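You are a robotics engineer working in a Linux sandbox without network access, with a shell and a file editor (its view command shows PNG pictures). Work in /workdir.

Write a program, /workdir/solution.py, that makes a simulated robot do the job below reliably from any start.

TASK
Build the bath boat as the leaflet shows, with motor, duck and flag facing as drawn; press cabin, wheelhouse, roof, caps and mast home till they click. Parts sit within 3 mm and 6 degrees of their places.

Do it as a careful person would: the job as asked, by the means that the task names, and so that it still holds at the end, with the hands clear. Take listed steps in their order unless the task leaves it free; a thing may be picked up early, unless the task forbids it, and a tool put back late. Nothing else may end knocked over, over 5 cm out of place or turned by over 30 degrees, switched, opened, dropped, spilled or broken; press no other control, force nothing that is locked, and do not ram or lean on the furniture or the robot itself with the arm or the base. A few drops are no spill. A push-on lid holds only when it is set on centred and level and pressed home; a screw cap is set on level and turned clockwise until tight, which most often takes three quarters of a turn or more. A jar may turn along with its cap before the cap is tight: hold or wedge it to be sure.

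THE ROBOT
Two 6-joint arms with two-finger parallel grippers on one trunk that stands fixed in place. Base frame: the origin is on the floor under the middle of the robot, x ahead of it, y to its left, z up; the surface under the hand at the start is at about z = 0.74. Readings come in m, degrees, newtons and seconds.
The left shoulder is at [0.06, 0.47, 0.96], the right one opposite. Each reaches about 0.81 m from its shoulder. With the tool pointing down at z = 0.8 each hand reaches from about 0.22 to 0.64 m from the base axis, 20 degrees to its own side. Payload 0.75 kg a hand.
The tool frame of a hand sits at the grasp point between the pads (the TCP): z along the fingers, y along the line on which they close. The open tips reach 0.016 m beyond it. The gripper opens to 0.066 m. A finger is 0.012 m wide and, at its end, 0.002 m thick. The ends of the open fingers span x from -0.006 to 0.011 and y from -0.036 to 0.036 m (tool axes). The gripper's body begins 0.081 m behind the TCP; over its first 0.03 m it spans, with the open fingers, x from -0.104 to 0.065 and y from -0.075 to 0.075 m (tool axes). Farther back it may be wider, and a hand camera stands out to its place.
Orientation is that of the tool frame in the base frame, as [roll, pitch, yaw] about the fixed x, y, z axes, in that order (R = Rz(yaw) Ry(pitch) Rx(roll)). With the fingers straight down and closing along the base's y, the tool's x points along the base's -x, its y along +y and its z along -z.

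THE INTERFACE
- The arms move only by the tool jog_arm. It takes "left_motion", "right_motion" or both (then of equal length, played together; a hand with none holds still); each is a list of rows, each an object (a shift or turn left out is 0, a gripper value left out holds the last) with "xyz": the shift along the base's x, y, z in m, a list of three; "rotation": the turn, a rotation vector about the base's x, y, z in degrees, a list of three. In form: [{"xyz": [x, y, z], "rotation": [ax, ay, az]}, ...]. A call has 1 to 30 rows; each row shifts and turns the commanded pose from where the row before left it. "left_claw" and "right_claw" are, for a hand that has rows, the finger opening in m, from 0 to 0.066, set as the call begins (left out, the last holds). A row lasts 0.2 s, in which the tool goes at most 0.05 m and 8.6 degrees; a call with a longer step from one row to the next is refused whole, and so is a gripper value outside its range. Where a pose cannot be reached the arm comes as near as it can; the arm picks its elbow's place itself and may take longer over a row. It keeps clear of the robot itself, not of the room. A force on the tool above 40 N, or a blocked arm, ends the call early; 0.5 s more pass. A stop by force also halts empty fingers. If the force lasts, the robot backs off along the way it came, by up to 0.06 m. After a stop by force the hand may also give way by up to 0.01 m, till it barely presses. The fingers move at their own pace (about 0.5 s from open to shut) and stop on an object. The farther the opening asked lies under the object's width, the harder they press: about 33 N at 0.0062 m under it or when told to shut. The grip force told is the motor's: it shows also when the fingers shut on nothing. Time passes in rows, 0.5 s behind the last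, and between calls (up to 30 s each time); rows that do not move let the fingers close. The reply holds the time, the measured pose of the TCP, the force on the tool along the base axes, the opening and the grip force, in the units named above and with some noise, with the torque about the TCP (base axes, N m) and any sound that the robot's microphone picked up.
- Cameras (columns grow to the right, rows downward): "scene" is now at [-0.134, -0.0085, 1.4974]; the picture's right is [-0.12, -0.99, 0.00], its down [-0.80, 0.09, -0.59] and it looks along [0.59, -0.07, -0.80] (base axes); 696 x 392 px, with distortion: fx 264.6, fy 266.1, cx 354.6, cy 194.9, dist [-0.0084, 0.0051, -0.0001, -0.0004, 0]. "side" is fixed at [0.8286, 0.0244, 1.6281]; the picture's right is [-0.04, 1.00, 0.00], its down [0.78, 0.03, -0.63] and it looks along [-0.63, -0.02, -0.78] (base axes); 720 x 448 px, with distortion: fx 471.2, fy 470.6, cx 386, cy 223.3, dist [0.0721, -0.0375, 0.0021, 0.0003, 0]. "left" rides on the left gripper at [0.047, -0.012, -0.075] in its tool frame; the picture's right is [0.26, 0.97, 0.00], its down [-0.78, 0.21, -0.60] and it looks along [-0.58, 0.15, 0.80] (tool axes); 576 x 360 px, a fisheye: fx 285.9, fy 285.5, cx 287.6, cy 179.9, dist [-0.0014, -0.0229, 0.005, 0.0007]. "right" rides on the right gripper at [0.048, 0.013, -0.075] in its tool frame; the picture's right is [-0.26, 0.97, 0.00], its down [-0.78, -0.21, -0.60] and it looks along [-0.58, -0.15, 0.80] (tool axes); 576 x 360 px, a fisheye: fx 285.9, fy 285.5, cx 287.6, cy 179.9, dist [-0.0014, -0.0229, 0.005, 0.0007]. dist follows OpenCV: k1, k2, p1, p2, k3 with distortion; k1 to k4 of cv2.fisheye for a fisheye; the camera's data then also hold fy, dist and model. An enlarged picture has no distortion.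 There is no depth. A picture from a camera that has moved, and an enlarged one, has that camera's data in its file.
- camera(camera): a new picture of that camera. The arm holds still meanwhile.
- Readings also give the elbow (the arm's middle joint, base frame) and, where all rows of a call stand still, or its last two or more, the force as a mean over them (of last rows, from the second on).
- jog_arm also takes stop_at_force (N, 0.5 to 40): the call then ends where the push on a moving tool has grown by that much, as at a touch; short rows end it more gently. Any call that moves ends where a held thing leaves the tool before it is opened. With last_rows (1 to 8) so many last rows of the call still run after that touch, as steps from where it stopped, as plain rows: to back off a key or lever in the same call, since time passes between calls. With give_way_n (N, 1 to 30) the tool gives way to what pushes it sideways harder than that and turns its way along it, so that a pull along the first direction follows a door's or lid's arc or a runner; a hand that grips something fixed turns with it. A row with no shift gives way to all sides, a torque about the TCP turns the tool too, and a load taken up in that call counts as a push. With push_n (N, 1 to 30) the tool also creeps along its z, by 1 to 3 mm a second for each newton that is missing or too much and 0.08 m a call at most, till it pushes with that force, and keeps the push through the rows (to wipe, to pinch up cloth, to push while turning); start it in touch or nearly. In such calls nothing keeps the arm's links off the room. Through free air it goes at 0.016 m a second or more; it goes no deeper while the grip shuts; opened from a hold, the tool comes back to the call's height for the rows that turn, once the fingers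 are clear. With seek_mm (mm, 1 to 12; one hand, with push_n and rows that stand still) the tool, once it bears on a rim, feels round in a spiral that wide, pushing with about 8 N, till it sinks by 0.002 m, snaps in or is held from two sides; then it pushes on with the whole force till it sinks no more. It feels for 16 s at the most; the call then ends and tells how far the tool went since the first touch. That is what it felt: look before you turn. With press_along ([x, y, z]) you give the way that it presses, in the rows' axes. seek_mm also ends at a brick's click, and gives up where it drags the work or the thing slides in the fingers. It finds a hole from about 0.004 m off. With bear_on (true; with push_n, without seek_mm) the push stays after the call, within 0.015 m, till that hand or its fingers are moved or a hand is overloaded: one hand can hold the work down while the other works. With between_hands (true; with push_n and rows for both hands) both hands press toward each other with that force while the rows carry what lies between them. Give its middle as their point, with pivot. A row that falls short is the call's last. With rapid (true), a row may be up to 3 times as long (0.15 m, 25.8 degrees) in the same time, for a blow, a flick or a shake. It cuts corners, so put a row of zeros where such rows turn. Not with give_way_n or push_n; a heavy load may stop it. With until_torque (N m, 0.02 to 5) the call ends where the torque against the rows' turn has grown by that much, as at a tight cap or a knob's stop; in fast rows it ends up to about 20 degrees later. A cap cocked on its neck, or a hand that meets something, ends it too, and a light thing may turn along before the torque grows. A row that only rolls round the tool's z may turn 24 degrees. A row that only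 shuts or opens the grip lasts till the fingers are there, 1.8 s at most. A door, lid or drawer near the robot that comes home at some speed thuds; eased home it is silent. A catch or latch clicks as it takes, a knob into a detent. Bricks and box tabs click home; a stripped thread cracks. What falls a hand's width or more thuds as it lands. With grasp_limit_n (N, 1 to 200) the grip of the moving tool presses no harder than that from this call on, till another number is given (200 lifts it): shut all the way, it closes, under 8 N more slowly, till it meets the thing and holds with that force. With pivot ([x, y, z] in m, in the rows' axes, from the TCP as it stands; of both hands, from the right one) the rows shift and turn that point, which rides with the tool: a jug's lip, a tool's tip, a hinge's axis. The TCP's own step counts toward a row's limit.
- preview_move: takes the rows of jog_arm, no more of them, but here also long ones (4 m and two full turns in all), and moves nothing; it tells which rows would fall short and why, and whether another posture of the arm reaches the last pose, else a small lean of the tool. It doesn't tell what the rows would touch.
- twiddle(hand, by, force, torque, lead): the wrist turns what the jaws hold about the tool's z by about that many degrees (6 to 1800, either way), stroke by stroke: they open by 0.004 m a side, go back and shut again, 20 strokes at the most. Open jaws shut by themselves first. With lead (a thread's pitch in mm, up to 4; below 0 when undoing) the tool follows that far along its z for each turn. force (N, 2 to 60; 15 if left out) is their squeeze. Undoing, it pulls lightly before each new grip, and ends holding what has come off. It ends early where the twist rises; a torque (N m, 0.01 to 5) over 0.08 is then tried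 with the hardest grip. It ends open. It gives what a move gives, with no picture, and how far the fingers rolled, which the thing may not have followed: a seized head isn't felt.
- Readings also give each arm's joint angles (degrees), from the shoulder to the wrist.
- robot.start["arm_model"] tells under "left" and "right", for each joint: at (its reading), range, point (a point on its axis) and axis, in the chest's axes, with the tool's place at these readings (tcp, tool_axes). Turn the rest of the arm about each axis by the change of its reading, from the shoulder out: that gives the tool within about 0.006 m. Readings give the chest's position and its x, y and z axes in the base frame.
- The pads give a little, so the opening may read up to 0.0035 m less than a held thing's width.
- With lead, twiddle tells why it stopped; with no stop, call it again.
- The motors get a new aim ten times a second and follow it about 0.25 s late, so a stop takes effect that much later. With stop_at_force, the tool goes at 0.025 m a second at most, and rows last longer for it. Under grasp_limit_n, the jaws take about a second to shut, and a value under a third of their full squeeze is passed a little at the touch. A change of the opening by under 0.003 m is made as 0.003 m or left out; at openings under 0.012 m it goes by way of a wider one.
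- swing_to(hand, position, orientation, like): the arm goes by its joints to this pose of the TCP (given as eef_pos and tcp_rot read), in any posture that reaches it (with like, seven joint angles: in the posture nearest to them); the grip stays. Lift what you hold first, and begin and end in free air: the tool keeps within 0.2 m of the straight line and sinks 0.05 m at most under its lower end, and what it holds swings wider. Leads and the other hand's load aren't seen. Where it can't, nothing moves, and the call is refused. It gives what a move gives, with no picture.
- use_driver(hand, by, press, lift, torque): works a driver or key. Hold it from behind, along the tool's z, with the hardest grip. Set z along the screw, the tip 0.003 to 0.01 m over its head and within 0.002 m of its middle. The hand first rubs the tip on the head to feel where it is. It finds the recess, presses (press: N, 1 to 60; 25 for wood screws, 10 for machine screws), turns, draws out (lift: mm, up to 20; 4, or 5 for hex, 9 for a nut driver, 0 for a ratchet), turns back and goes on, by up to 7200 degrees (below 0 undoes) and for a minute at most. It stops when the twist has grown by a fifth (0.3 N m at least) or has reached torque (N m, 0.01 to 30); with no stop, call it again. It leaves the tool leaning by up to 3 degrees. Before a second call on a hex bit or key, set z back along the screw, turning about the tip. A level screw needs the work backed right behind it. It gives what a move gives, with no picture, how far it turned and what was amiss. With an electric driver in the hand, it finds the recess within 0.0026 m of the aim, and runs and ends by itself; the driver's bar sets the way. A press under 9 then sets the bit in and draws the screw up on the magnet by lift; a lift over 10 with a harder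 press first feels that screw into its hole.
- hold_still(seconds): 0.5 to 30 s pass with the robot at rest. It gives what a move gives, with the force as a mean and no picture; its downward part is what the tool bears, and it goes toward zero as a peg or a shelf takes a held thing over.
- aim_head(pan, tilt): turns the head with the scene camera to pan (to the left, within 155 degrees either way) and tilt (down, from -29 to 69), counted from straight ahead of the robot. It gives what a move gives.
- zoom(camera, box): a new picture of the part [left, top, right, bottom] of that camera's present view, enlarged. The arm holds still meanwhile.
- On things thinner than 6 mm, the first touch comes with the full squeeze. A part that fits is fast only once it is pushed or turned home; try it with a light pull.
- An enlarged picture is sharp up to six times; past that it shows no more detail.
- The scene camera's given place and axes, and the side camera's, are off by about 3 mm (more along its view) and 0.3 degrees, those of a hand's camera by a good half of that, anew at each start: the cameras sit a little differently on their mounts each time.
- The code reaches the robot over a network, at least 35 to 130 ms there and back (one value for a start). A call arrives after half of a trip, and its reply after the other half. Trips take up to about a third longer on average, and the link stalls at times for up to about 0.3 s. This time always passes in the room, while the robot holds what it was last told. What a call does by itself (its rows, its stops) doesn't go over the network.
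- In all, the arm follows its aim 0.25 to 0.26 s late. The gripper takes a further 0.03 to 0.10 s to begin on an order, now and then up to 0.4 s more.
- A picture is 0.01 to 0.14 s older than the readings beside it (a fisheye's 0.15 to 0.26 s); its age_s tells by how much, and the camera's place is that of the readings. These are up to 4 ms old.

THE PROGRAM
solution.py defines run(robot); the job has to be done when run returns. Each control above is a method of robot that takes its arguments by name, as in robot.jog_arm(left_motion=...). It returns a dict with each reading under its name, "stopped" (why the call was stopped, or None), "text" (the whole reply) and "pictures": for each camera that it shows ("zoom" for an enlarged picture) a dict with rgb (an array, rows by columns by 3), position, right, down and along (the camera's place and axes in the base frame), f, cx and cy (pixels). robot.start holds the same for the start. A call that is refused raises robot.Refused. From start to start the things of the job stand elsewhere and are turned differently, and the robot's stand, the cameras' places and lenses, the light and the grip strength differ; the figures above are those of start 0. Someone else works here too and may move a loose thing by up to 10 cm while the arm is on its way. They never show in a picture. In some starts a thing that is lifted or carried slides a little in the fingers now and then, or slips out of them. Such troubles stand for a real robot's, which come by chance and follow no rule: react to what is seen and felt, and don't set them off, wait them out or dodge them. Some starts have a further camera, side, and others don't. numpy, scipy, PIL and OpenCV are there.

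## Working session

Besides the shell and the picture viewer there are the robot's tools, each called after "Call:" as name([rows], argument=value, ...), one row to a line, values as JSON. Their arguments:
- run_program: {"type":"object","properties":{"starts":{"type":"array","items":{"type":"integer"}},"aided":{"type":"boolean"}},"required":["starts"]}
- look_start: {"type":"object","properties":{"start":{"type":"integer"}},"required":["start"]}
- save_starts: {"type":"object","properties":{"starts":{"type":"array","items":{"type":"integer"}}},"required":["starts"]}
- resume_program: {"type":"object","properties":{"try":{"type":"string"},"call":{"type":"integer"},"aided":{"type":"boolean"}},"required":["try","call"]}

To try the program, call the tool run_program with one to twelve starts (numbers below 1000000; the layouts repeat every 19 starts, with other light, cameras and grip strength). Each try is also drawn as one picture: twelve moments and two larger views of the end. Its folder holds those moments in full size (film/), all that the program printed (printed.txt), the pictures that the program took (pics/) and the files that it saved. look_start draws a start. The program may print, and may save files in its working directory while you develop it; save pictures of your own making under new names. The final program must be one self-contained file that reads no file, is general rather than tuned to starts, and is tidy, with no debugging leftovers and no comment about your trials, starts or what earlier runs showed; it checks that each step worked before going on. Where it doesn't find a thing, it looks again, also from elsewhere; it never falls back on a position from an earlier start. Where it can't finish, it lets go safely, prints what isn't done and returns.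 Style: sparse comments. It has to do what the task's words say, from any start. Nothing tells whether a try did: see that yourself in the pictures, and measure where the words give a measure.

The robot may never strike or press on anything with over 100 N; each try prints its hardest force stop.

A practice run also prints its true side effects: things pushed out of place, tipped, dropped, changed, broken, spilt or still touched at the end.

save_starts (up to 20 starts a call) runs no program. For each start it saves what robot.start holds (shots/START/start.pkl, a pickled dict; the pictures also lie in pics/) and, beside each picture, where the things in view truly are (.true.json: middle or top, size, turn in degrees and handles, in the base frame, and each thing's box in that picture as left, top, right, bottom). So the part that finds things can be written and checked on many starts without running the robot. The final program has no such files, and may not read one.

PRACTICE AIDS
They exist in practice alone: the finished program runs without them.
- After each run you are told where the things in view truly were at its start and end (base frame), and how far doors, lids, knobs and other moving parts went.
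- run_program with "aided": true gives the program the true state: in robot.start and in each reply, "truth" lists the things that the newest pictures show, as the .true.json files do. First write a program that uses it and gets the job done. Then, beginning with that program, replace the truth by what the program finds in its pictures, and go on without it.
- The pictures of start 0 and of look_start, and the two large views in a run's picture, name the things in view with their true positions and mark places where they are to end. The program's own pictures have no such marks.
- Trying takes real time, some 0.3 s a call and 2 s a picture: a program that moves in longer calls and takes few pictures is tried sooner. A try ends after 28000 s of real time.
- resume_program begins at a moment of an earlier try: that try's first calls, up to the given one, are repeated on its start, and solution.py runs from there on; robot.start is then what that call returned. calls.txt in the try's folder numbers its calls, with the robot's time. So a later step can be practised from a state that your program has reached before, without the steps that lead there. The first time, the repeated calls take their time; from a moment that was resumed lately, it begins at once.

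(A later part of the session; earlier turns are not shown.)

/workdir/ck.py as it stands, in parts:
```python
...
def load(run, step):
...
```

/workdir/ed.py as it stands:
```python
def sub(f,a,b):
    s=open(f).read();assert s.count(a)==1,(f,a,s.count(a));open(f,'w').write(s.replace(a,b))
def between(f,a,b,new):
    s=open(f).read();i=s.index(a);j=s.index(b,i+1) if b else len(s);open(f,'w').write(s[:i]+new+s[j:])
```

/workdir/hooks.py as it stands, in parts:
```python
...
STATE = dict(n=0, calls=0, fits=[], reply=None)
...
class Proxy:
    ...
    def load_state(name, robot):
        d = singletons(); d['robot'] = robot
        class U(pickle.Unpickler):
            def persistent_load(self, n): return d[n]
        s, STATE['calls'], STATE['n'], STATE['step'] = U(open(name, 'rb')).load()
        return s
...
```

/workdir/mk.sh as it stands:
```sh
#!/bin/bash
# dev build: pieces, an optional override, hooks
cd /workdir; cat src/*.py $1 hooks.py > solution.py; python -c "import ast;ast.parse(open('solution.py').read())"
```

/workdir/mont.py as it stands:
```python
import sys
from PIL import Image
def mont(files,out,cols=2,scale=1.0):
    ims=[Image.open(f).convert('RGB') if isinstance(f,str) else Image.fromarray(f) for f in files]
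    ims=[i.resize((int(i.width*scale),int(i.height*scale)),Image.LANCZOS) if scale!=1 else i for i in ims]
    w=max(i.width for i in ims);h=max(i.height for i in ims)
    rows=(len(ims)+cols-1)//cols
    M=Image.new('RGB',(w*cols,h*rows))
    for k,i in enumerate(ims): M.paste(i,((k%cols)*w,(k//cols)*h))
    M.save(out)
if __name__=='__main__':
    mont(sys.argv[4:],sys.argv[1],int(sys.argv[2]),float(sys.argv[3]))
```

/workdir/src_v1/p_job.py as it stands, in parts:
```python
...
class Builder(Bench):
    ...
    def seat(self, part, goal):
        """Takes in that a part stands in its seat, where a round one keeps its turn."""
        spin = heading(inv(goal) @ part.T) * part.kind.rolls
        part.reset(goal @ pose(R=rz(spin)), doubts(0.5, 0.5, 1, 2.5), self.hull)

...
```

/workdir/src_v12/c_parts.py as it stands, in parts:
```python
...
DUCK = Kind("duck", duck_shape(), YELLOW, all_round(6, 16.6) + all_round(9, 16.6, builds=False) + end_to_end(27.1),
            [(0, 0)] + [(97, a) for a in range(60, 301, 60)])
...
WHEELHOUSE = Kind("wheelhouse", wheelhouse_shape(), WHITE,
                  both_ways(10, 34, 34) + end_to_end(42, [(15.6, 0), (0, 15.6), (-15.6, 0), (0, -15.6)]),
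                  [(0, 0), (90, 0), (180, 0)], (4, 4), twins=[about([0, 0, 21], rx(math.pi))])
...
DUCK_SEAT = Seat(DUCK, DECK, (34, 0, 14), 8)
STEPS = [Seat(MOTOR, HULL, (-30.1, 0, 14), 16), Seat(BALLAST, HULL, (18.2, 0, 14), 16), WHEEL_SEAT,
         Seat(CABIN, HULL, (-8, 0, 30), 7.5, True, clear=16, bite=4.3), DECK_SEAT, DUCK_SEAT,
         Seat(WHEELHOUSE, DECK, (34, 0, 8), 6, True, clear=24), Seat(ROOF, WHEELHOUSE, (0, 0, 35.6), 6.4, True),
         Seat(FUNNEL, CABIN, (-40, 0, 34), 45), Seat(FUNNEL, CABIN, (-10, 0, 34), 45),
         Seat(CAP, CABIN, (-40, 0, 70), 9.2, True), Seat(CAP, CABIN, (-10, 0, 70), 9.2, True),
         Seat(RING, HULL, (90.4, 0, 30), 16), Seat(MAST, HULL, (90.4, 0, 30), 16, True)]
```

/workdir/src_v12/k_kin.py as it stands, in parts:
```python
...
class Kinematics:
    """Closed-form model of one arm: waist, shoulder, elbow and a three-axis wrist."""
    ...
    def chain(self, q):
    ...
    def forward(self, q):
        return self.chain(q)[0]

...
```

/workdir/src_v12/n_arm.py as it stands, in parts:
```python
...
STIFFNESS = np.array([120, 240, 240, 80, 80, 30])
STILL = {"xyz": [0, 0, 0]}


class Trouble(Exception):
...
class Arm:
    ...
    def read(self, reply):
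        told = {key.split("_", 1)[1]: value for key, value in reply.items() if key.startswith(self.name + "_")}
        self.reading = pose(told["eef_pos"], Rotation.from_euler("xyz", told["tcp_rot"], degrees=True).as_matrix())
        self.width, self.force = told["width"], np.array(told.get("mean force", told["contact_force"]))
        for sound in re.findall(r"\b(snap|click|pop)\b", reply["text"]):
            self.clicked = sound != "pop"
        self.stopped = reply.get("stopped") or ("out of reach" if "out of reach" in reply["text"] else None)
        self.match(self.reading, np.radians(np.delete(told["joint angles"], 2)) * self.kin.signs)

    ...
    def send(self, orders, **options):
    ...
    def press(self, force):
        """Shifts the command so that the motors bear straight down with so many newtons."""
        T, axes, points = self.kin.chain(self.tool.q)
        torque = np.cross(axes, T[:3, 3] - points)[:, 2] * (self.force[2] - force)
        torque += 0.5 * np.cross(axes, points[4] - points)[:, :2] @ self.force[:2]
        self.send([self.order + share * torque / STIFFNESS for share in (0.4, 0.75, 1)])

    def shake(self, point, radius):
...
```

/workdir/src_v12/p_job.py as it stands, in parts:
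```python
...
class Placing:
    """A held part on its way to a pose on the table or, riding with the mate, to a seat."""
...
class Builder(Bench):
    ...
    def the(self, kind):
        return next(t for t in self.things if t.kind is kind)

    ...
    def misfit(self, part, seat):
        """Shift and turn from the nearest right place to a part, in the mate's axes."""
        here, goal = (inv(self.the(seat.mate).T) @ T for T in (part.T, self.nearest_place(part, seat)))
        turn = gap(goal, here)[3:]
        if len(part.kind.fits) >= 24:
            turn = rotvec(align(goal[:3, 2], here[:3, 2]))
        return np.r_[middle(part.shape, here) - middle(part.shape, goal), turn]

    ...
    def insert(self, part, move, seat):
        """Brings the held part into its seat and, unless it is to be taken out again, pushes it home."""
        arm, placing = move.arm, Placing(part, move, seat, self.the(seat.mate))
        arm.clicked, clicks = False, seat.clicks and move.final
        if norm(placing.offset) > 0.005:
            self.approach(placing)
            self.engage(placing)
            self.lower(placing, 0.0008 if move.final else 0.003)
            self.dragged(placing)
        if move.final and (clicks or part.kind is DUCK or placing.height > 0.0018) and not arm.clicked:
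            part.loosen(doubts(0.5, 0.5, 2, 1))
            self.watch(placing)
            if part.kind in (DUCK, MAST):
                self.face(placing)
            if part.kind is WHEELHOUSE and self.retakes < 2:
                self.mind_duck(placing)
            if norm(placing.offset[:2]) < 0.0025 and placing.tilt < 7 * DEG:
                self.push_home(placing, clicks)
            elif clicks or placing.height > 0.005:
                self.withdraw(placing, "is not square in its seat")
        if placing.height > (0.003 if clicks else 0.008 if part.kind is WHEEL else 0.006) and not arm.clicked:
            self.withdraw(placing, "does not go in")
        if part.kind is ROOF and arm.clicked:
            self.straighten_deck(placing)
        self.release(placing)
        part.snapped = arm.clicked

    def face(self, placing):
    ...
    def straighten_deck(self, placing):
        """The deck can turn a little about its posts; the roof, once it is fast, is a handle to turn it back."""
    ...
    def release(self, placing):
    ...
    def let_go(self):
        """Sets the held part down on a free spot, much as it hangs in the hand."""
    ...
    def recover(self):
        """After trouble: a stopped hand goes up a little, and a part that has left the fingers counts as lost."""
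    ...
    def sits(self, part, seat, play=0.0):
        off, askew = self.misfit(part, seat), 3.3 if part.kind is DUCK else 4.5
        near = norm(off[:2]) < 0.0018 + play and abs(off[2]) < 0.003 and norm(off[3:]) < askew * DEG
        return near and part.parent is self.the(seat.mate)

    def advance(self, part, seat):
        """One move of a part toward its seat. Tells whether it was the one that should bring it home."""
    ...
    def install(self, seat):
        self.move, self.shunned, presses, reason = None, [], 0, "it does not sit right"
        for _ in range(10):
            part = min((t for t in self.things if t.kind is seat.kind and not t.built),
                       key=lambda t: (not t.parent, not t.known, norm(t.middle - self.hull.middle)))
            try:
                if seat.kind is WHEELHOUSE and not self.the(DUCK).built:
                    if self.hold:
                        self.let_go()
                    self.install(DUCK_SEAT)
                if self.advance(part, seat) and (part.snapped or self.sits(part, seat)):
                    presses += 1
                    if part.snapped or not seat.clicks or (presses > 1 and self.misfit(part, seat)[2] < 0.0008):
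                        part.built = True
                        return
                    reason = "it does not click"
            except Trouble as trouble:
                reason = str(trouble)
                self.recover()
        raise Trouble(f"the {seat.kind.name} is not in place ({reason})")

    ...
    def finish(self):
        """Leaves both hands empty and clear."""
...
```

```bash
cd /workdir; sed -n 110,274p src/m_plan.py; grep -n "" runs/048_start123/log.txt | sed -n 1600,1680p | cut -c1-170
```

```text
def beyond(value, start, scale):
    return np.maximum((value - start) / scale, 0) ** 2


def posture_cost(tool, T):
    q, kin = tool.joints_for(T), tool.kin
    bend = q[:, 2] - kin.crook + min(0, tool.offsets[2])
    pitch = q[:, 4] + min(0, tool.offsets[4])
    ok = np.all((q > kin.low + 7 * DEG) & (q < kin.high - 7 * DEG), 1) & (np.abs(q[:, 0]) < 120 * DEG)
    ok &= (bend > 22 * DEG) & (pitch > 15 * DEG) & (np.abs(q[:, 3]) < 150 * DEG)
    cost = (0.8 * beyond(bend, 45 * DEG, -23 * DEG) + 0.6 * beyond(pitch, 35 * DEG, -15 * DEG)
            + 0.3 * beyond(np.abs(q[:, 3]), 0, 90 * DEG) + 0.2 * beyond(np.abs(q[:, 5]), 90 * DEG, 90 * DEG))
    return np.where(ok, cost, np.inf)


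def room_cost(relief, side, T, width, play):
    """Infinite where the hand would touch something, else the more the tighter it is."""
    wide = (width / 2 + play)[:, None, None]
    tips = np.concatenate([placed(T, TIPS[0], TIPS[1] * w) for w in (wide, width[:, None, None] / 2)], 1)
    tips = relief.clearance(tips, 2, 4, 9)
    shanks = relief.clearance(placed(T, SHANKS[0], SHANKS[1] * wide), 4, 7, 13)
    housing = relief.clearance(placed(T, housing_points(side)), 10, 15, 24)
    tight = [(a < least) | (b < 2 * least) | (c < over) for a, b, c, least, over in
             zip(tips, shanks, housing, (0.0008, 0.001, 0.002), (0.005, 0.009, 0.016))]
    return np.where(tight[0], np.inf, 1.5 * tight[1] + 0.3 * tight[2])


def grasp_costs(arm, grasps, poses, relief, lift=0.03, seated=False, wanted=True):
    """What it costs an arm to hold a part at each of these poses with each grasp."""
    poses = np.array(poses)
    lean = np.arccos(-(poses[:, 2, :3] @ grasps.T[:, :3, 2].T).clip(-1, 1))
    slope = np.arcsin(np.abs(poses[:, 2, :3] @ grasps.T[:, :3, 1].T).clip(0, 1))
    i, j = np.nonzero((lean < 62 * DEG) & (slope < 28 * DEG) & wanted & (grasps.builds | (not seated)))
    T = poses[i] @ grasps.T[j]
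    cost = np.maximum(posture_cost(arm.tool, T), posture_cost(arm.tool, pose(lift * EZ) @ T))
    cost += (5 if seated else 1) * beyond(lean[i, j], 0, 45 * DEG) + beyond(slope[i, j], 0, 20 * DEG) + grasps.cost[j]
    open_ones = np.flatnonzero(np.isfinite(cost))
    for k in np.array_split(open_ones, len(open_ones) // 300 + 1):
        cost[k] += room_cost(relief, arm.side, T[k], grasps.width[j[k]], grasps.play[j[k]])
    table = np.full(lean.shape, np.inf)
    table[i, j] = cost
    return table


class Move:
    def __init__(self, arm, grasps, index, goal, final, cost):
        self.arm, self.index, self.goal, self.final, self.cost = arm, index, goal, final, cost
        self.grasp, self.width = grasps.T[index], grasps.width[index]
        self.opening = self.width + 2 * grasps.play[index]
        self.pinch = np.array([PINCH, 0, grasps.depth[index]])


def plan(arms, kind, start, goals, relief, stops=(), entry=0.0, seated=False, goal_costs=0.0, hold=None, shunned=()):
    """The first move on the cheapest way from the start to one of the goals, maybe by way of stops, or None.

    hold: the move whose grasp is already made. shunned: moves that went wrong."""
    grasps = grasps_of(kind)
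    if hold:
        actual = inv(hold.arm.held.local)
        slid = gap(actual, grasps.T[hold.index])[:3]
        grasps = grasps.with_one_more(hold.index, shifted(actual, unit(slid) * min(norm(slid), 0.003)))
    n = len(grasps.T)

    def costs(poses, wanted=True, **more):
        wanted = np.broadcast_to(wanted, n * len(arms)).reshape(-1, n)
        return np.hstack([grasp_costs(arm, grasps, poses, relief, wanted=w, **more) for arm, w in zip(arms, wanted)])

    if hold:
        first = np.where(np.arange(n * len(arms)) == n * arms.index(hold.arm) + n - 1, 0, np.inf)
    else:
        first = costs([start])[0]
    if np.isinf(first).all():
        return None
    alike = np.zeros((len(arms), n))
    for move in shunned:
        alike[arms.index(move.arm)] += 1.5 * ((grasps.T[:, :3, :3] * move.grasp[:3, :3]).sum((1, 2)) > 2.6)
    last = costs(goals, True if len(stops) else np.isfinite(first), lift=entry + 0.02, seated=seated)
    tables, places = [last + np.reshape(goal_costs, (-1, 1)) + alike.ravel()], [goals]
    if len(stops):
        between = costs(stops)
        for _ in range(2):
            tables.append(between + (between + tables[-1].min(0)).min(1)[:, None] + EXTRA_MOVE)
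            places.append(stops)
    totals = [table + first + (0 if hold else alike.ravel()) for table in tables]
    k = int(np.argmin([total.min() for total in totals]))
    i, j = np.unravel_index(totals[k].argmin(), totals[k].shape)
    if np.isinf(totals[k][i, j]):
        return None
    move = Move(arms[j // n], grasps, j % n, places[k][i], k == 0, totals[k][i, j])
    move.index = hold.index if hold else move.index
    return move


def levelled(kind, down):
    """The nearest direction that points down when a part lies flat."""
    ways = [EZ, -EZ] + ([unit(down * [1, 1, 0])] if kind.rolls else [EX, -EX, EY, -EY])
    return max(ways, key=lambda way: way @ down)


def resting(shape, down, yaw, spot):
    R = rz(yaw) @ align(down, -EZ)
    return pose([*(spot - R @ shape.middle)[:2], spot[2] - (shape.convex @ R[2]).min()], R)


def free_spots(arms, relief, inside, radius, count=4):
    """Level, open places on the table for setting a part down, some for each arm."""
    P = np.dstack(np.meshgrid(np.arange(0.24, 0.6, 0.01), np.arange(-0.6, 0.6, 0.01), [0.0])).reshape(-1, 3)
    P = P[inside(P)]
    cells = relief.cells(P)
    P[:, 2] = relief.maps[0].take(cells)
    low = relief.maps[0] < BOARD_TOP + 0.003
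    room = cv2.distanceTransform(low.astype(np.uint8), cv2.DIST_L2, 3).take(cells) * MM
    level_enough = relief.flat_round().take(cells) > radius + 0.008
    spots = []
    for arm in arms:
        reach = np.linalg.norm((P - arm.kin.shoulder)[:, :2], axis=1)
        cost = beyond(room - radius, 0.07, -0.035) + beyond(reach, 0.42, 0.08) + beyond(reach, 0.34, -0.08)
        cost[~level_enough | (reach > 0.62)] = np.inf
        for _ in range(count):
            if np.isfinite(cost).any():
                spots.append(P[cost.argmin()])
                cost[np.linalg.norm(P - spots[-1], axis=1) < 0.06] = np.inf
    return spots


def on_hull(seat):
    mate = next((s for s in STEPS if s.kind is seat.mate), None)
    return on_hull(mate) @ seat.local if mate else seat.local


def footprints(poses):
    """Points just over the table under the hull, for many poses of it."""
    P = surface(HULL.shape, 8)
    return placed(poses, P[P[:, 2] < 0.014] * [1, 1, 0] + 0.004 * EZ)


def slides(hull, relief):
    """Poses nearer to the arms that the hull can be slid to in a straight line, and how much nearer each is."""
    feet = footprints(hull[None])[0]
    feet = feet[relief.clearance(feet[:, None], 4)[0] > 0]
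    ways = np.array([np.arange(0.01, 0.15, 0.01)[:, None] * rz(a * DEG)[:, 0] for a in range(0, 360, 15)])
    ways = ways[np.minimum.accumulate(relief.clearance(feet + ways[:, :, None], 4)[0], axis=1) > 0]
    home = np.array([0.37, 0, TABLE]) - hull[:3, 3]
    gains = norm(home) - np.linalg.norm(home - ways, axis=1)
    return [shifted(hull, way) for way in ways[gains > 0.03]], gains[gains > 0.03]


def berths(arms, hull, parts, relief, inside):
    """Poses of the hull on the bare table, with what it costs to build there, best first."""
    grid = itertools.product(np.arange(0.27, 0.46, 0.015), np.arange(-0.12, 0.121, 0.015), range(0, 360, 15))
    poses = np.array([hull] + [pose([x, y, TABLE], rz(a * DEG)) for x, y, a in grid])
    near, fair, wide, within = np.hstack([[*relief.clearance(outline, 8, 20, 35), inside(outline).all(1)]
                                          for outline in map(footprints, np.array_split(poses, 20))]) > 0
    cost = np.where(near & within, 1.5 * ~fair + 0.7 * ~wide, np.inf)
    cost[0] = min(cost[0], 2.2)
    for seat in STEPS:
        part = next(T for kind, T in parts if kind is seat.kind)
        shoulder = min((arm.kin.shoulder for arm in arms), key=lambda p: norm(p - part[:3, 3]))
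        wrist = (poses @ on_hull(seat))[:, :3, 3] + (seat.entry + 0.03 + arms[0].kin.hand) * EZ
        cost += beyond(np.linalg.norm(wrist - shoulder, axis=1), 0.545, 0.04) + beyond(wrist[:, 0], 0.29, -0.05)
    cost[1:] += EXTRA_MOVE
    best = np.argsort(cost)[:60]
    best = best[np.isfinite(cost[best])]
    return poses[best], cost[best], best == 0
1600:[666]     = hull at [0.3336, 0.0006, 0.7629] yaw -152.9 tilt 0.2 sd [0.3, 0.3, 0.4] [0.1, 0.1, 0.2]
1601:[666]     = wheelhouse at [0.3111, -0.0092, 0.8261] yaw -65.0 tilt 0.2 sd [0.3, 0.3, 0.4] [0.4, 0.3, 0.4]
1602:[666]     in hand [0.1, -0.1, -1.7] [-0.2, -0.5, 0.3] offset [0.3, -0.7, 0.2] tilt 0.6
1603:[667]   l go p[0.3079, -0.0113, 0.8277] off [0.4, -0.1, -0.4] [-0.0, -0.1, 0.1] F [-9, 17, 0] w32.8  q 0+-0++
1604:[667]       miss [-0.4, 0.2, 1.2] [-0.4, -0.1, -0.1] h 5.1
1605:[668]   l go p[0.3055, -0.0073, 0.8362] off [-2.0, 3.8, -6.2] [0.6, 0.3, -0.1] F [-7, 13, -2] w32.8  q 0+--++
1606:[668]       miss [2.0, -3.8, 9.0] [-2.2, -1.0, 0.1] h 13.6
1607:[669]   l go p[0.3082, -0.0127, 0.8709] off [0.8, -1.5, 9.3] [-0.9, -0.5, 0.3] F [7, -12, -3] w32.8  q 0---+-
1608:[669]       miss [-0.7, 1.6, -9.3] [0.9, 0.5, -0.2] h 48.3
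1609:[669] TROUBLE the wheelhouse has turned the duck
1610:[670]   l grip 0.0 -> 32.8 F [7, -13, -3] 27.8
1611:[670] LETGO
1612:[670] SETDOWN wheelhouse
1613:[671]   l go p[0.3074, -0.0105, 0.8892] off [-0.9, 2.2, -2.0] [0.3, 0.3, -0.2] F [-1, 2, -7] w32.8  q [-62, 43, 57, -3, 80, 90]
1614:[672]   l go p[0.2949, 0.1977, 0.8912] off [3.3, -4.4, 0.1] [-1.4, -0.2, -0.7] F [8, -9, -1] w32.8  q [-48, 9, 113, -4, 58, 70]
1615:[673]   l go p[0.2973, 0.1962, 0.792] off [5.8, -6.0, -3.7] [-0.8, 0.1, -0.4] F [2, -2, 3] w32.8  q [-48, 22, 117, -4, 41, 70]
1616:[673]   LOOK 104 l ['wheelhouse']
1617:[674]     fit hull         ok  e0.56 p1.2 n161 m0 [-0.1, -0.7, -0.3] [-0.0, 0.0, 0.0]
1618:[674]     fit wheelhouse   ok  e0.42 p-0.1 n300 m0 [0.0, -0.1, -0.1] [0.2, 0.3, -0.1]
1619:[674]     = wheelhouse at [0.2993, 0.1999, 0.7952] yaw -30.5 tilt 0.7 sd [0.2, 0.3, 0.4] [0.3, 0.4, 0.4]
1620:[674]     in hand [0.1, -0.2, -1.6] [0.1, -0.5, 0.4] offset [9.1, -10.3, 26.2] tilt 0.7
1621:[675]   l go p[0.2925, 0.2026, 0.7856] off [1.9, -1.0, 0.2] [-0.3, 0.0, 0.0] F [3, -2, 3] w32.8  q -+++--
1622:[675]       miss [-1.9, 1.1, 0.2] [-0.1, -0.3, -0.0] h 19.8
1623:[676]   l go p[0.2895, 0.2042, 0.7769] off [0.1, -0.8, -0.9] [-0.0, 0.3, -0.0] F [3, -2, 4] w32.8  q -+++--
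1624:[676]       miss [0.1, 0.7, 0.9] [0.0, -0.3, 0.0] h 11.1
1625:[676]   LOOK 105 l ['wheelhouse']
1626:[677]     fit hull         ok  e0.57 p1.3 n168 m1 [0.1, -0.2, 0.4] [-0.0, 0.0, 0.1]
1627:[677]     fit wheelhouse   ok  e0.43 p-0.1 n300 m0 [0.0, -0.1, -0.1] [0.1, 0.1, 0.0]
1628:[677]     = wheelhouse at [0.2913, 0.2078, 0.7799] yaw -30.0 tilt 0.4 sd [0.2, 0.3, 0.4] [0.3, 0.4, 0.4]
1629:[677]     in hand [0.1, -0.2, -1.6] [0.2, -0.4, 0.4] offset [1.2, -2.1, 10.9] tilt 0.4
1630:[678]   l go p[0.2889, 0.2043, 0.7731] off [0.6, -2.0, 4.3] [-0.1, -0.3, 0.2] F [1, 0, 23] w32.8 T q +++--+
1631:[678]       miss [-0.7, 2.0, -4.3] [0.1, 0.3, -0.2] h 7.3
1632:[679]   l go p[0.289, 0.2043, 0.7731] off [0.7, -2.0, 4.3] [-0.1, -0.3, 0.2] F [0, 0, 23] w32.8 T q +++--+
1633:[679]       miss [-0.8, 2.0, -4.3] [0.1, 0.3, -0.2] h 7.3
1634:[680]   l go p[0.289, 0.2042, 0.7731] off [0.7, -2.0, 4.3] [-0.2, -0.4, 0.2] F [-1, 0, 22] w32.8 T q +++--+
1635:[680]       miss [-0.8, 2.1, -4.3] [0.2, 0.4, -0.2] h 7.3
1636:[680]   RELEASE at 7.3
1637:[681]   l grip 44.0 -> 44.2 F [2, -3, 18] 0.2
1638:[682]   l go p[0.2898, 0.2049, 0.7793] off [-0.1, 0.9, -0.4] [0.0, -0.2, 0.4] F [6, -7, -7] w44.0  q +-+-++
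1639:[682]       miss [0.1, -0.9, 0.4] [0.1, 0.2, -0.4] 
1640:[683]   l go p[0.2895, 0.2058, 0.8028] off [-0.1, 1.4, 0.9] [0.2, -0.1, -0.0] F [6, -7, -6] w44.0  q +-0-++
1641:[683]       miss [0.1, -1.5, -1.1] [0.5, 0.6, 0.0] 
1642:[684]   l grip 66.0 -> 65.8 F [6, -7, -5] 0.1
1643:[684]   LOOK 106 l ['wheelhouse']
1644:[685]     fit hull         ok  e0.63 p1.0 n225 m1 [0.4, -0.5, -0.3] [-0.1, 0.0, -0.1]
1645:[685]     fit wheelhouse   ok  e0.34 p0.2 n300 m2 [-0.0, -0.1, -0.1] [0.6, 0.1, -0.2]
1646:[685]     = wheelhouse at [0.2903, 0.2055, 0.769] yaw -29.9 tilt 0.6 sd [0.2, 0.3, 0.4] [0.2, 0.3, 0.4]
1647:[685] STEP 5 duck call 685
1648:[686]   l go p[0.2837, 0.2146, 0.9025] off [-5.2, 8.5, -0.9] [0.6, 0.0, 0.6] F [-1, 0, -7] w65.8  q [-49, 4, 117, -2, 58, 67]
1649:[687]   l go p[0.2345, 0.4719, 1.0806] off [-14.9, 11.6, 0.7] [-0.1, -3.8, 1.7] F [6, -1, 3] w65.8  q [2, -37, 118, -4, 95, -2]
1650:[697]   search funnel False [0.343, -0.161, 0.758] tilt 0
1651:[697] SITS duck False [-1.5, 0.2, 0.3] [-0.2, -0.7, -90.0]
1652:[697] PLAN duck left final True cost 2.6 lean 0->1 w17 goal [0.311, -0.012, 0.811]  t 0
1653:[697] SITS duck False [-1.5, 0.2, 0.3] [-0.2, -0.7, -90.0]
1654:[697] PICK duck
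1655:[698]   l go p[0.278, -0.0185, 0.9523] off [-34.4, -6.3, -28.9] [1.5, 0.3, 0.3] F [-8, 17, -3] w65.8  q [-65, 41, 47, -3, 92, -3]
1656:[699]   l go p[0.3031, -0.0122, 0.85] off [-12.3, 6.0, -31.2] [3.9, 2.4, -0.7] F [2, -5, 4] w65.8  q [-62, 49, 53, -4, 83, 1]
1657:[699]   LOOK 107 l ['duck']
1658:[700]     fit hull         ok  e0.47 p1.8 n294 m3 [0.1, 0.2, 0.0] [-0.3, -0.0, -0.2]
1659:[700]     fit deck         BAD e0.10 p-3.5 n300 m8 [1.7, 0.8, -0.6] [0.0, 0.0, 1.9]
1660:[700]     fit deck         BAD e0.03 p-3.6 n300 m7 [-4.2, -1.0, 0.3] [0.0, -0.0, 0.9]
1661:[700]     find_again deck False
1662:[700]     fit duck         BAD e0.03 p-1.2 n300 m0 [0.0, -0.7, 0.2] [0.1, 0.1, 1.6]
1663:[700]     fit duck         BAD e0.04 p-1.3 n300 m12 [-12.2, -5.1, 2.3] [2.4, 4.1, -0.3]
1664:[700]     find_again duck False
1665:[700] LOSE duck
1666:[700] TROUBLE the duck is not where it was
1667:[701]   l go p[0.2974, 0.0005, 0.9265] off [-5.6, 12.7, -24.7] [2.8, 1.4, 1.0] F [-4, 7, -6] w65.8  q [-62, 45, 45, -4, 97, 0]
1668:[702]   l go p[0.2417, 0.4743, 1.0935] off [-7.7, 14.6, 13.4] [0.2, 2.6, 0.4] F [7, -1, 5] w65.8  q [2, -31, 112, -3, 101, -1]
1669:[712]   search duck False [0.311, -0.009, 0.825] tilt 0
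1670:[712]   search funnel True [0.305, 0.016, 0.751] tilt 90
1671:[713]   l go p[0.2474, 0.0483, 1.0014] off [-26.8, -11.6, -19.5] [1.7, 0.8, -0.7] F [-6, 13, -4] w65.8  q [-65, 23, 70, -3, 89, -6]
1672:[714]   l go p[0.2718, 0.0509, 0.9177] off [-2.3, -9.0, -3.1] [-0.0, 0.4, -0.8] F [1, -3, 5] w65.8  q [-62, 26, 80, -4, 74, -3]
1673:[715]   l grip 66.0 -> 65.8 F [1, -2, 4] 0.0
1674:[715]   LOOK 108 l []
1675:[716]     fit hull         ok  e0.50 p1.3 n300 m1 [0.5, -0.7, -0.1] [-0.1, -0.0, 0.0]
1676:[716]     fit deck         BAD e0.05 p-3.5 n300 m3 [1.0, 0.8, -0.4] [0.0, -0.0, -0.8]
1677:[716]     fit deck         BAD e0.10 p-3.6 n300 m4 [0.6, 3.1, -0.3] [0.0, 0.0, 2.1]
1678:[716]     find_again deck False
1679:[717]   l go p[0.5146, 0.201, 0.9119] off [-1.1, 7.8, -5.9] [3.9, 2.3, 0.2] F [-17, 10, -3] w65.8  q [-30, 42, 53, -1, 88, 102]
1680:[718]   l go p[0.5153, 0.1952, 0.8995] off [-0.1, 2.0, 1.6] [0.4, 0.2, 0.1] F [18, -11, 1] w65.8  q [-30, 40, 59, -3, 81, 102]
```

```bash
cd /workdir; cat > /tmp/q1.py <<'E'
import pickle,glob,numpy as np,re
from dev import *
rows=[]
for f in sorted(glob.glob('runs/0[34]*/sends.pkl')):
    S=pickle.load(open(f,'rb'))
    for s in S:
        if len(s['orders'])==0: continue
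        side=1 if s['arm']=='left' else -1
        o=np.degrees(s['orders'][-1]); rows.append((-side*o[0],*o[1:],side,f[5:-10],s['call'],s['held']))
rows.sort(key=lambda r:-r[0])
seen={}
for r in rows:
    k=(r[7],r[9])
    if k in seen: continue
    seen[k]=1
    print(np.round(r[:6]).tolist(),r[6:])
    if len(seen)>25: break
print(len(rows))
E
cp /tmp/q1.py q1.py; OMP_NUM_THREADS=1 python3 q1.py; grep -B3 -A3 "meet the robot" runs/0[2-4]*/log.txt | grep " go " | cut -c1-200 | head -14
```

```text
[76.0, 29.0, 58.0, 2.0, 91.0, -17.0] (1, '035_start70', 83, None)
[75.0, 39.0, 64.0, 4.0, 77.0, -74.0] (1, '035_start73', 179, 'paddle wheel')
[74.0, 38.0, 61.0, 3.0, 81.0, -73.0] (1, '033_start54', 145, 'paddle wheel')
[74.0, 38.0, 61.0, 2.0, 81.0, -73.0] (1, '030_start54', 191, 'paddle wheel')
[74.0, 39.0, 61.0, 3.0, 79.0, -73.0] (1, '034_start73', 185, 'paddle wheel')
[74.0, 38.0, 43.0, 1.0, 102.0, -72.0] (1, '033_start54', 174, None)
[74.0, 27.0, 86.0, -1.0, 68.0, -70.0] (1, '034_start73', 35, None)
[73.0, 26.0, 87.0, 0.0, 68.0, -71.0] (1, '035_start73', 33, None)
[73.0, 38.0, 68.0, -1.0, 71.0, -70.0] (1, '030_start54', 212, None)
[73.0, 56.0, 55.0, 28.0, 75.0, 70.0] (1, '048_start123', 551, 'wheelhouse')
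[72.0, 24.0, 67.0, 2.0, 87.0, -13.0] (1, '034_start70', 511, None)
[72.0, 61.0, 53.0, -40.0, 40.0, -111.0] (-1, '034_start78', 582, 'wheelhouse')
[71.0, 61.0, 54.0, -40.0, 38.0, -110.0] (-1, '034_start78', 580, None)
[71.0, 28.0, 77.0, -1.0, 71.0, -58.0] (1, '038_start90', 223, 'paddle wheel')
[71.0, 27.0, 78.0, -0.0, 70.0, -57.0] (1, '035_start71', 247, 'paddle wheel')
[71.0, 39.0, 81.0, -1.0, 59.0, -56.0] (1, '035_start71', 264, None)
[71.0, 35.0, 79.0, -2.0, 63.0, -57.0] (1, '048_start128', 238, None)
[71.0, 29.0, 79.0, 0.0, 67.0, -57.0] (1, '034_start71', 200, 'paddle wheel')
[71.0, 38.0, 81.0, -2.0, 61.0, -56.0] (1, '048_start128', 224, 'paddle wheel')
[71.0, 38.0, 82.0, -1.0, 57.0, -57.0] (1, '038_start90', 241, None)
[71.0, 37.0, 82.0, -1.0, 60.0, -58.0] (1, '043_start109', 227, 'paddle wheel')
[71.0, 50.0, 50.0, 34.0, 90.0, 77.0] (1, '034_start78', 425, 'cabin')
[70.0, 40.0, 80.0, -1.0, 61.0, -57.0] (1, '043_start109', 239, None)
[70.0, 15.0, 103.0, -1.0, 58.0, -70.0] (1, '034_start71', 25, None)
[70.0, 57.0, 40.0, 5.0, 80.0, 123.0] (1, '040_start68', 149, 'ballast')
[70.0, 53.0, 49.0, 5.0, 70.0, 123.0] (1, '034_start68', 146, 'ballast')
30243
runs/020_start38/log.txt-[768]   r go p[0.2405, -0.4682, 0.8952] off [2.3, -2.0, 9.0] [-1.8, -0.6, 0.5] F [9, 1, 1] w65.8  q [4, -24, 147, -3, 56, -154]
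runs/020_start38/log.txt-[770]   r go p[0.2353, -0.4669, 0.8212] off [-0.4, -0.1, -0.3] [0.0, 0.1, -0.0] F [2, 1, 6] w65.8  q [3, -9, 154, -2, 35, -155]
runs/020_start38/log.txt-[771]   r go p[0.2335, -0.4671, 0.8255] off [-1.6, -0.2, -1.7] [-0.0, 0.5, -0.0] F [7, 0, -7] w65.8  q +-00++
runs/020_start38/log.txt-[789]   r go p[0.2386, -0.4673, 0.9028] off [0.3, -1.2, -3.0] [0.0, 1.2, -0.4] F [1, 1, 5] w65.8  q [3, -24, 145, -1, 59, -156]
runs/020_start38/log.txt-[791]   r go p[0.2388, -0.4652, 0.8199] off [-0.4, -0.2, -1.4] [0.0, 0.1, -0.0] F [1, 0, 6] w65.8  q [3, -8, 154, -1, 34, -156]
runs/020_start38/log.txt-[792]   r go p[0.2389, -0.4651, 0.8245] off [0.2, 0.1, -1.4] [-0.1, -0.2, 0.0] F [8, 0, -6] w65.8  q 0--++0
runs/020_start38/log.txt-[810]   r go p[0.239, -0.4664, 0.9029] off [0.7, -0.2, -2.9] [-0.4, 0.6, 0.0] F [1, 0, 4] w65.8  q [3, -24, 146, -1, 59, -156]
runs/020_start38/log.txt-[812]   r go p[0.2385, -0.4659, 0.8209] off [-0.4, -0.1, -0.7] [-0.0, 0.0, -0.0] F [2, -1, 6] w65.8  q [3, -9, 154, -1, 34, -155]
runs/020_start38/log.txt-[813]   r go p[0.2374, -0.4661, 0.8247] off [-1.0, -0.1, -2.2] [-0.0, 0.5, 0.0] F [5, 0, -7] w65.8  q 0-00+0
runs/020_start38/log.txt-[831]   r go p[0.2389, -0.4668, 0.9024] off [0.6, -0.7, -3.4] [-0.4, 1.1, 0.2] F [1, 1, 6] w65.8  q [3, -24, 146, -1, 59, -156]
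runs/020_start38/log.txt-[833]   r go p[0.24, -0.4658, 0.8187] off [-0.5, 0.1, -1.1] [0.0, 0.0, 0.0] F [1, 0, 6] w65.8  q [3, -8, 154, -1, 34, -155]
runs/020_start38/log.txt-[834]   r go p[0.2388, -0.4658, 0.8234] off [-1.1, -0.0, -1.3] [0.0, 0.1, -0.1] F [8, 0, -5] w65.8  q 0--0+0
runs/020_start38/log.txt-[852]   r go p[0.2386, -0.4666, 0.9013] off [0.3, -0.5, -4.5] [-0.4, 0.7, 0.0] F [0, 0, 5] w65.8  q [3, -24, 146, -1, 58, -156]
runs/020_start38/log.txt-[854]   r go p[0.24, -0.4655, 0.8188] off [-0.5, 0.1, -0.3] [-0.0, 0.0, 0.1] F [2, -1, 6] w65.8  q [3, -8, 154, -1, 34, -156]
```

```bash
cd /workdir; cat > q1.py <<'E'
import pickle,glob,numpy as np,re
from dev import *
st=pickle.load(open(sorted(glob.glob('shots/*/start.pkl'))[0],'rb'))
K={s:Kinematics(st['arm_model'][n],st['chest position']) for s,n in ((1,'left'),(-1,'right'))}
rows=[]
for f in sorted(glob.glob('runs/0[34]*/sends.pkl')):
    S=pickle.load(open(f,'rb'))
    for s in S:
        side=1 if s['arm']=='left' else -1
        for o in s['orders'][-1:]:
            T,ax,pts=K[side].chain(o)
            rows.append((pts[3]*[1,side,1],pts[2]*[1,side,1],np.degrees(o),side,f[5:-10],s['call'],s['held']))
rows=[r for r in rows if r[0][1]<0.2]
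rows.sort(key=lambda r:r[0][0])
seen={}
for r in rows:
    k=(r[4],r[6])
    if k in seen: continue
    seen[k]=1
    print(np.round(r[0],3).tolist(),np.round(r[1],3).tolist(),np.round(r[2]).tolist(),r[3:])
    if len(seen)>22: break
x=np.array([r[0][0] for r in rows]); print(len(x),[(t,int((x<t).sum())) for t in (0.2,0.21,0.22,0.23,0.24,0.25,0.26)])
E
OMP_NUM_THREADS=1 python3 q1.py
```

```text
[0.179, -0.014, 1.208] [0.107, 0.277, 1.193] [-76.0, 29.0, 58.0, 2.0, 91.0, -17.0] (1, '035_start70', 83, None)
[0.189, 0.145, 1.104] [0.093, 0.387, 1.253] [68.0, 6.0, 114.0, 2.0, 59.0, 67.0] (-1, '038_start83', 56, None)
[0.19, 0.035, 1.202] [0.104, 0.321, 1.224] [-73.0, 19.0, 75.0, 0.0, 85.0, -72.0] (1, '035_start73', 36, None)
[0.191, 0.024, 1.086] [0.113, 0.29, 1.201] [-74.0, 27.0, 86.0, -1.0, 68.0, -70.0] (1, '034_start73', 35, None)
[0.192, 0.147, 1.2] [0.081, 0.419, 1.261] [68.0, -1.0, 103.0, 3.0, 76.0, 67.0] (-1, '037_start83', 57, None)
[0.194, 0.15, 1.2] [0.081, 0.421, 1.261] [67.0, -1.0, 103.0, 2.0, 76.0, 66.0] (-1, '033_start64', 61, None)
[0.194, 0.036, 1.202] [0.106, 0.322, 1.224] [-73.0, 19.0, 75.0, 0.0, 85.0, -70.0] (1, '033_start54', 36, None)
[0.194, 0.036, 1.202] [0.106, 0.322, 1.224] [-73.0, 19.0, 75.0, 0.0, 85.0, -70.0] (1, '030_start54', 36, None)
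[0.194, 0.103, 1.203] [0.093, 0.381, 1.251] [-70.0, 7.0, 92.0, 0.0, 76.0, -70.0] (1, '034_start70', 40, None)
[0.195, 0.101, 1.204] [0.093, 0.38, 1.25] [-70.0, 7.0, 92.0, -1.0, 76.0, -70.0] (1, '035_start71', 32, None)
[0.195, 0.183, 1.087] [0.09, 0.407, 1.258] [65.0, 2.0, 123.0, -1.0, 54.0, 63.0] (-1, '034_start75', 57, None)
[0.196, 0.134, 1.084] [0.101, 0.368, 1.245] [-68.0, 10.0, 113.0, 37.0, 55.0, -96.0] (1, '030_start54', 226, 'cabin')
[0.196, 0.102, 1.205] [0.093, 0.38, 1.25] [-70.0, 7.0, 92.0, -1.0, 76.0, -70.0] (1, '034_start71', 28, None)
[0.197, 0.142, 1.087] [0.099, 0.376, 1.248] [67.0, 8.0, 114.0, 3.0, 58.0, 65.0] (-1, '048_start121', 55, None)
[0.197, 0.186, 1.089] [0.089, 0.409, 1.258] [64.0, 1.0, 123.0, -1.0, 54.0, 63.0] (-1, '040_start94', 58, None)
[0.198, 0.125, 1.083] [0.103, 0.361, 1.242] [-68.0, 11.0, 111.0, 37.0, 57.0, -95.0] (1, '035_start73', 214, 'cabin')
[0.198, 0.186, 0.944] [0.137, 0.311, 1.21] [64.0, 24.0, 128.0, -86.0, 33.0, 130.0] (-1, '048_start122', 812, 'mast')
[0.198, 0.101, 1.202] [0.094, 0.378, 1.25] [-70.0, 7.0, 92.0, -2.0, 76.0, -70.0] (1, '037_start90', 41, None)
[0.198, 0.19, 0.915] [0.148, 0.292, 1.193] [64.0, 29.0, 128.0, -92.0, 33.0, 137.0] (-1, '048_start122', 809, None)
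[0.198, 0.141, 1.088] [0.1, 0.375, 1.248] [67.0, 9.0, 114.0, 3.0, 58.0, 65.0] (-1, '033_start45', 59, None)
[0.198, 0.102, 1.201] [0.094, 0.379, 1.25] [-69.0, 7.0, 92.0, -2.0, 76.0, -70.0] (1, '048_start128', 40, None)
[0.199, 0.099, 1.201] [0.095, 0.377, 1.249] [-69.0, 8.0, 91.0, -2.0, 76.0, -70.0] (1, '038_start90', 40, None)
[0.199, -0.038, 1.094] [0.122, 0.245, 1.158] [-75.0, 39.0, 64.0, 4.0, 77.0, -74.0] (1, '035_start73', 179, 'paddle wheel')
19542 [(0.2, 66), (0.21, 122), (0.22, 197), (0.23, 288), (0.24, 395), (0.25, 638), (0.26, 1082)]
```

```bash
cd /workdir; sed -i 's/rows=\[r for r in rows if r\[0\]\[1\]<0.2\]/rows=[r for r in rows if r[0][1]<0.12 and r[0][2]<1.03]/' q1.py; OMP_NUM_THREADS=1 python3 q1.py
```

```text
[0.206, -0.027, 1.0] [0.13, 0.23, 1.136] [-74.0, 44.0, 73.0, 0.0, 64.0, -71.0] (1, '033_start54', 159, 'paddle wheel')
[0.21, -0.031, 0.997] [0.133, 0.227, 1.13] [-73.0, 45.0, 71.0, -1.0, 64.0, -70.0] (1, '030_start54', 205, 'paddle wheel')
[0.211, -0.035, 1.004] [0.133, 0.226, 1.13] [-73.0, 45.0, 70.0, -1.0, 66.0, -70.0] (1, '030_start54', 208, None)
[0.213, -0.035, 1.003] [0.134, 0.226, 1.129] [-73.0, 45.0, 70.0, 1.0, 66.0, -70.0] (1, '035_start73', 190, 'paddle wheel')
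[0.214, -0.042, 0.995] [0.135, 0.219, 1.118] [-73.0, 48.0, 67.0, 0.0, 68.0, -70.0] (1, '034_start73', 200, 'paddle wheel')
[0.214, -0.039, 1.002] [0.135, 0.223, 1.124] [-73.0, 46.0, 68.0, 1.0, 67.0, -70.0] (1, '035_start73', 195, None)
[0.215, -0.046, 1.004] [0.135, 0.219, 1.118] [-73.0, 48.0, 65.0, 0.0, 70.0, -70.0] (1, '034_start73', 202, None)
[0.216, 0.011, 1.015] [0.133, 0.256, 1.166] [-71.0, 36.0, 84.0, -0.0, 56.0, -58.0] (1, '038_start90', 230, 'paddle wheel')
[0.216, 0.009, 1.03] [0.131, 0.26, 1.17] [-71.0, 35.0, 83.0, -0.0, 60.0, -57.0] (1, '035_start71', 250, 'paddle wheel')
[0.22, 0.056, 1.016] [0.132, 0.283, 1.191] [-69.0, 30.0, 96.0, 6.0, 54.0, -41.0] (1, '030_start53', 284, 'paddle wheel')
[0.222, 0.007, 1.004] [0.137, 0.25, 1.158] [-71.0, 38.0, 82.0, -1.0, 57.0, -57.0] (1, '038_start90', 241, None)
[0.222, 0.006, 1.02] [0.135, 0.255, 1.164] [-71.0, 37.0, 82.0, -1.0, 60.0, -58.0] (1, '043_start109', 227, 'paddle wheel')
[0.222, 0.004, 1.017] [0.136, 0.253, 1.161] [-71.0, 38.0, 81.0, -2.0, 61.0, -56.0] (1, '048_start128', 224, 'paddle wheel')
[0.222, 0.003, 1.005] [0.137, 0.248, 1.156] [-71.0, 39.0, 81.0, -1.0, 59.0, -56.0] (1, '035_start71', 264, None)
[0.223, -0.067, 0.967] [0.142, 0.2, 1.077] [-73.0, 56.0, 55.0, 28.0, 75.0, 70.0] (1, '048_start123', 551, 'wheelhouse')
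[0.224, 0.016, 1.026] [0.135, 0.263, 1.172] [-70.0, 35.0, 84.0, -1.0, 57.0, -56.0] (1, '034_start71', 204, 'paddle wheel')
[0.225, -0.003, 1.003] [0.139, 0.244, 1.15] [-71.0, 40.0, 79.0, -2.0, 61.0, -57.0] (1, '048_start128', 237, None)
[0.227, 0.001, 0.999] [0.14, 0.245, 1.151] [-70.0, 40.0, 80.0, -1.0, 61.0, -57.0] (1, '043_start109', 239, None)
[0.227, 0.05, 1.009] [0.137, 0.277, 1.184] [-68.0, 32.0, 94.0, 6.0, 55.0, -40.0] (1, '030_start53', 291, None)
[0.228, 0.009, 1.007] [0.139, 0.252, 1.159] [-70.0, 38.0, 82.0, -1.0, 56.0, -55.0] (1, '034_start71', 218, None)
[0.23, -0.034, 1.006] [0.142, 0.227, 1.126] [-71.0, 46.0, 68.0, -4.0, 71.0, -68.0] (1, '033_start54', 188, None)
[0.234, 0.055, 1.024] [0.138, 0.285, 1.191] [-67.0, 30.0, 94.0, 2.0, 60.0, -35.0] (1, '041_start91', 259, 'paddle wheel')
[0.234, 0.049, 1.024] [0.138, 0.281, 1.188] [-68.0, 31.0, 92.0, 4.0, 60.0, -37.0] (1, '034_start72', 254, 'paddle wheel')
7448 [(0.2, 0), (0.21, 10), (0.22, 58), (0.23, 132), (0.24, 202), (0.25, 342), (0.26, 521)]
```

```bash
cd /workdir; cat > /tmp/e1.py <<'E'
import sys; sys.path.insert(0,'/workdir')
from ed import *
sub('src/n_arm.py','''STILL = {"xyz": [0, 0, 0]}
''','''STILL = {"xyz": [0, 0, 0]}
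FELL_SHORT = "out of reach"
''')
sub('src/n_arm.py','''("out of reach" if "out of reach" in reply["text"] else None)''','''(FELL_SHORT if FELL_SHORT in reply["text"] else None)''')
sub('src/n_arm.py','''        """Shifts the command so that the motors bear straight down with so many newtons."""
''','''        """Shifts the command, as far as the reach allows, so that the motors bear straight down with so many newtons."""
''')
sub('src/n_arm.py','''        self.send([self.order + share * torque / STIFFNESS for share in (0.4, 0.75, 1)])
''','''        orders, sag = [self.order + share * torque / STIFFNESS for share in (0.4, 0.75, 1)], self.sag
        try:
            self.send(orders)
        except Trouble:
            if self.stopped != FELL_SHORT:
                raise
            self.command, self.order, self.sag = self.kin.forward(orders[0]), orders[0], sag
''')
sub('src/p_job.py','''        """Brings the held part into its seat and, unless it is to be taken out again, pushes it home."""
        arm, placing = move.arm, Placing(part, move, seat, self.the(seat.mate))
        arm.clicked, clicks = False, seat.clicks and move.final
        if norm''','''        """Leaves the held part in its seat. One that has clicked is never lifted, for the boat would come along."""
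        arm, placing = move.arm, Placing(part, move, seat, self.the(seat.mate))
        arm.clicked = False
        try:
            self.bring_in(placing)
        except Trouble:
            if not arm.clicked:
                raise
        part.snapped = arm.clicked and move.final
        self.release(placing)

    def bring_in(self, placing):
        """Brings a part into its seat and, unless it is to be taken out again, pushes it home."""
        arm, part, move = placing.arm, placing.part, placing.move
        clicks = placing.seat.clicks and move.final
        if norm''')
sub('src/p_job.py','''            self.straighten_deck(placing)
        self.release(placing)
        part.snapped = arm.clicked
''','''            self.straighten_deck(placing)
''')
between('src/p_job.py','''            try:
                if seat.kind is WHEELHOUSE and not''','''        raise Trouble(f"the {seat.kind.name} is not in place''','''            duck_first = seat.kind is WHEELHOUSE and not self.the(DUCK).built
            if duck_first and not self.hold:
                self.install(DUCK_SEAT)
            try:
                if duck_first and self.hold:
                    self.let_go()
                elif self.advance(part, seat) and self.sits(part, seat):
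                    presses, reason = presses + 1, "it does not click"
                    part.built = not seat.clicks or (presses > 1 and self.misfit(part, seat)[2] < 0.0008)
            except Trouble as trouble:
                reason = str(trouble)
                self.recover()
            if part.built or (part.snapped and not self.hold):
                part.built = True
                return
''')
E
cat ed.py; python3 /tmp/e1.py; diff -r src_v12 src
```

```text
def sub(f,a,b):
    s=open(f).read();assert s.count(a)==1,(f,a,s.count(a));open(f,'w').write(s.replace(a,b))
def between(f,a,b,new):
    s=open(f).read();i=s.index(a);j=s.index(b,i+1) if b else len(s);open(f,'w').write(s[:i]+new+s[j:])
diff -r src_v12/n_arm.py src/n_arm.py
10a11
> FELL_SHORT = "out of reach"
48c49
<         self.stopped = reply.get("stopped") or ("out of reach" if "out of reach" in reply["text"] else None)
---
>         self.stopped = reply.get("stopped") or (FELL_SHORT if FELL_SHORT in reply["text"] else None)
123c124
<         """Shifts the command so that the motors bear straight down with so many newtons."""
---
>         """Shifts the command, as far as the reach allows, so that the motors bear straight down with so many newtons."""
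127c128,134
<         self.send([self.order + share * torque / STIFFNESS for share in (0.4, 0.75, 1)])
---
>         orders, sag = [self.order + share * torque / STIFFNESS for share in (0.4, 0.75, 1)], self.sag
>         try:
>             self.send(orders)
>         except Trouble:
>             if self.stopped != FELL_SHORT:
>                 raise
>             self.command, self.order, self.sag = self.kin.forward(orders[0]), orders[0], sag
diff -r src_v12/p_job.py src/p_job.py
242c242
<         """Brings the held part into its seat and, unless it is to be taken out again, pushes it home."""
---
>         """Leaves the held part in its seat. One that has clicked is never lifted, for the boat would come along."""
244c244,256
<         arm.clicked, clicks = False, seat.clicks and move.final
---
>         arm.clicked = False
>         try:
>             self.bring_in(placing)
>         except Trouble:
>             if not arm.clicked:
>                 raise
>         part.snapped = arm.clicked and move.final
>         self.release(placing)
> 
>     def bring_in(self, placing):
>         """Brings a part into its seat and, unless it is to be taken out again, pushes it home."""
>         arm, part, move = placing.arm, placing.part, placing.move
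>         clicks = placing.seat.clicks and move.final
265,266d276
<         self.release(placing)
<         part.snapped = arm.clicked
523a534,536
>             duck_first = seat.kind is WHEELHOUSE and not self.the(DUCK).built
>             if duck_first and not self.hold:
>                 self.install(DUCK_SEAT)
525,534c538,542
<                 if seat.kind is WHEELHOUSE and not self.the(DUCK).built:
<                     if self.hold:
<                         self.let_go()
<                     self.install(DUCK_SEAT)
<                 if self.advance(part, seat) and (part.snapped or self.sits(part, seat)):
<                     presses += 1
<                     if part.snapped or not seat.clicks or (presses > 1 and self.misfit(part, seat)[2] < 0.0008):
<                         part.built = True
<                         return
<                     reason = "it does not click"
---
>                 if duck_first and self.hold:
>                     self.let_go()
>                 elif self.advance(part, seat) and self.sits(part, seat):
>                     presses, reason = presses + 1, "it does not click"
>                     part.built = not seat.clicks or (presses > 1 and self.misfit(part, seat)[2] < 0.0008)
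537a546,548
>             if part.built or (part.snapped and not self.hold):
>                 part.built = True
>                 return
```

```bash
cd /workdir; cat > exp/short.py <<'E'
def run(robot):
    b = load_state('/workdir/runs/048_start123/ck06.pkl', robot)
    STATE['reply'] = robot.start
    try:
        for seat in STEPS[6:8]:
            b.install(seat)
    except Trouble as t:
        print('not done', t)
    b.finish()
E
./mk.sh exp/short.py
```

```text
(no output)
```

Call:
resume_program(try="048_start123", call=485)

```text
start 123: the program ran to its end; ended at 1052 s after 124 calls; force stops 0; side effects: none; picture: runs/049_start123/film.png
truly, at the start (base frame, m): toy boat hull middle [0.415, -0.034, 0.763], turned -9.0 degrees; ballast weight middle [0.37, 0.127, 0.763], turned 122.0 degrees; clockwork motor middle [0.524, 0.216, 0.752], turned 81.0 degrees; paddle wheel middle [0.465, 0.289, 0.775], turned -98.0 degrees; upper deck middle [0.266, 0.256, 0.759], turned -86.0 degrees; duck captain middle [0.255, 0.363, 0.749], turned 155.0 degrees; boat funnel middle [0.345, -0.166, 0.758], turned -5.0 degrees; boat funnel middle [0.457, -0.536, 0.751], turned 1.0 degrees; toy life ring middle [0.416, -0.306, 0.753], turned -171.0 degrees; boat cabin middle [0.356, 0.262, 0.787], turned -86.0 degrees; wheelhouse middle [0.319, 0.098, 0.765], turned -149.0 degrees; wheelhouse roof middle [0.386, -0.473, 0.755], turned -52.0 degrees; funnel cap middle [0.47, -0.262, 0.754], turned -40.0 degrees; funnel cap middle [0.334, -0.383, 0.754], turned -7.0 degrees; flag mast middle [0.462, -0.439, 0.754], turned 92.0 degrees; boat parts board middle [0.364, 0.217, 0.747], turned -86.0 degrees
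truly, at the end (base frame, m): toy boat hull middle [0.346, -0.019, 0.763], turned -153.0 degrees; ballast weight middle [0.329, -0.028, 0.769], turned -72.0 degrees; clockwork motor middle [0.371, -0.006, 0.77], turned -153.0 degrees; paddle wheel middle [0.444, 0.033, 0.774], turned -153.0 degrees; upper deck middle [0.352, -0.015, 0.807], turned -153.0 degrees; duck captain middle [0.321, -0.031, 0.824], turned -155.0 degrees; boat funnel middle [0.345, -0.166, 0.758], turned -5.0 degrees; boat funnel middle [0.457, -0.536, 0.751], turned 1.0 degrees; toy life ring middle [0.416, -0.306, 0.753], turned -171.0 degrees; boat cabin middle [0.352, -0.015, 0.81], turned -153.0 degrees; wheelhouse middle [0.322, -0.03, 0.825], turned -154.0 degrees; wheelhouse roof middle [0.322, -0.03, 0.848], turned 27.0 degrees; funnel cap middle [0.47, -0.262, 0.754], turned -40.0 degrees; funnel cap middle [0.334, -0.383, 0.754], turned -7.0 degrees; flag mast middle [0.462, -0.439, 0.754], turned 92.0 degrees; boat trim board middle [0.38, -0.385, 0.752], turned -90.0 degrees
done 2 calls 609 looks 98 real 189s cpu 10s
```

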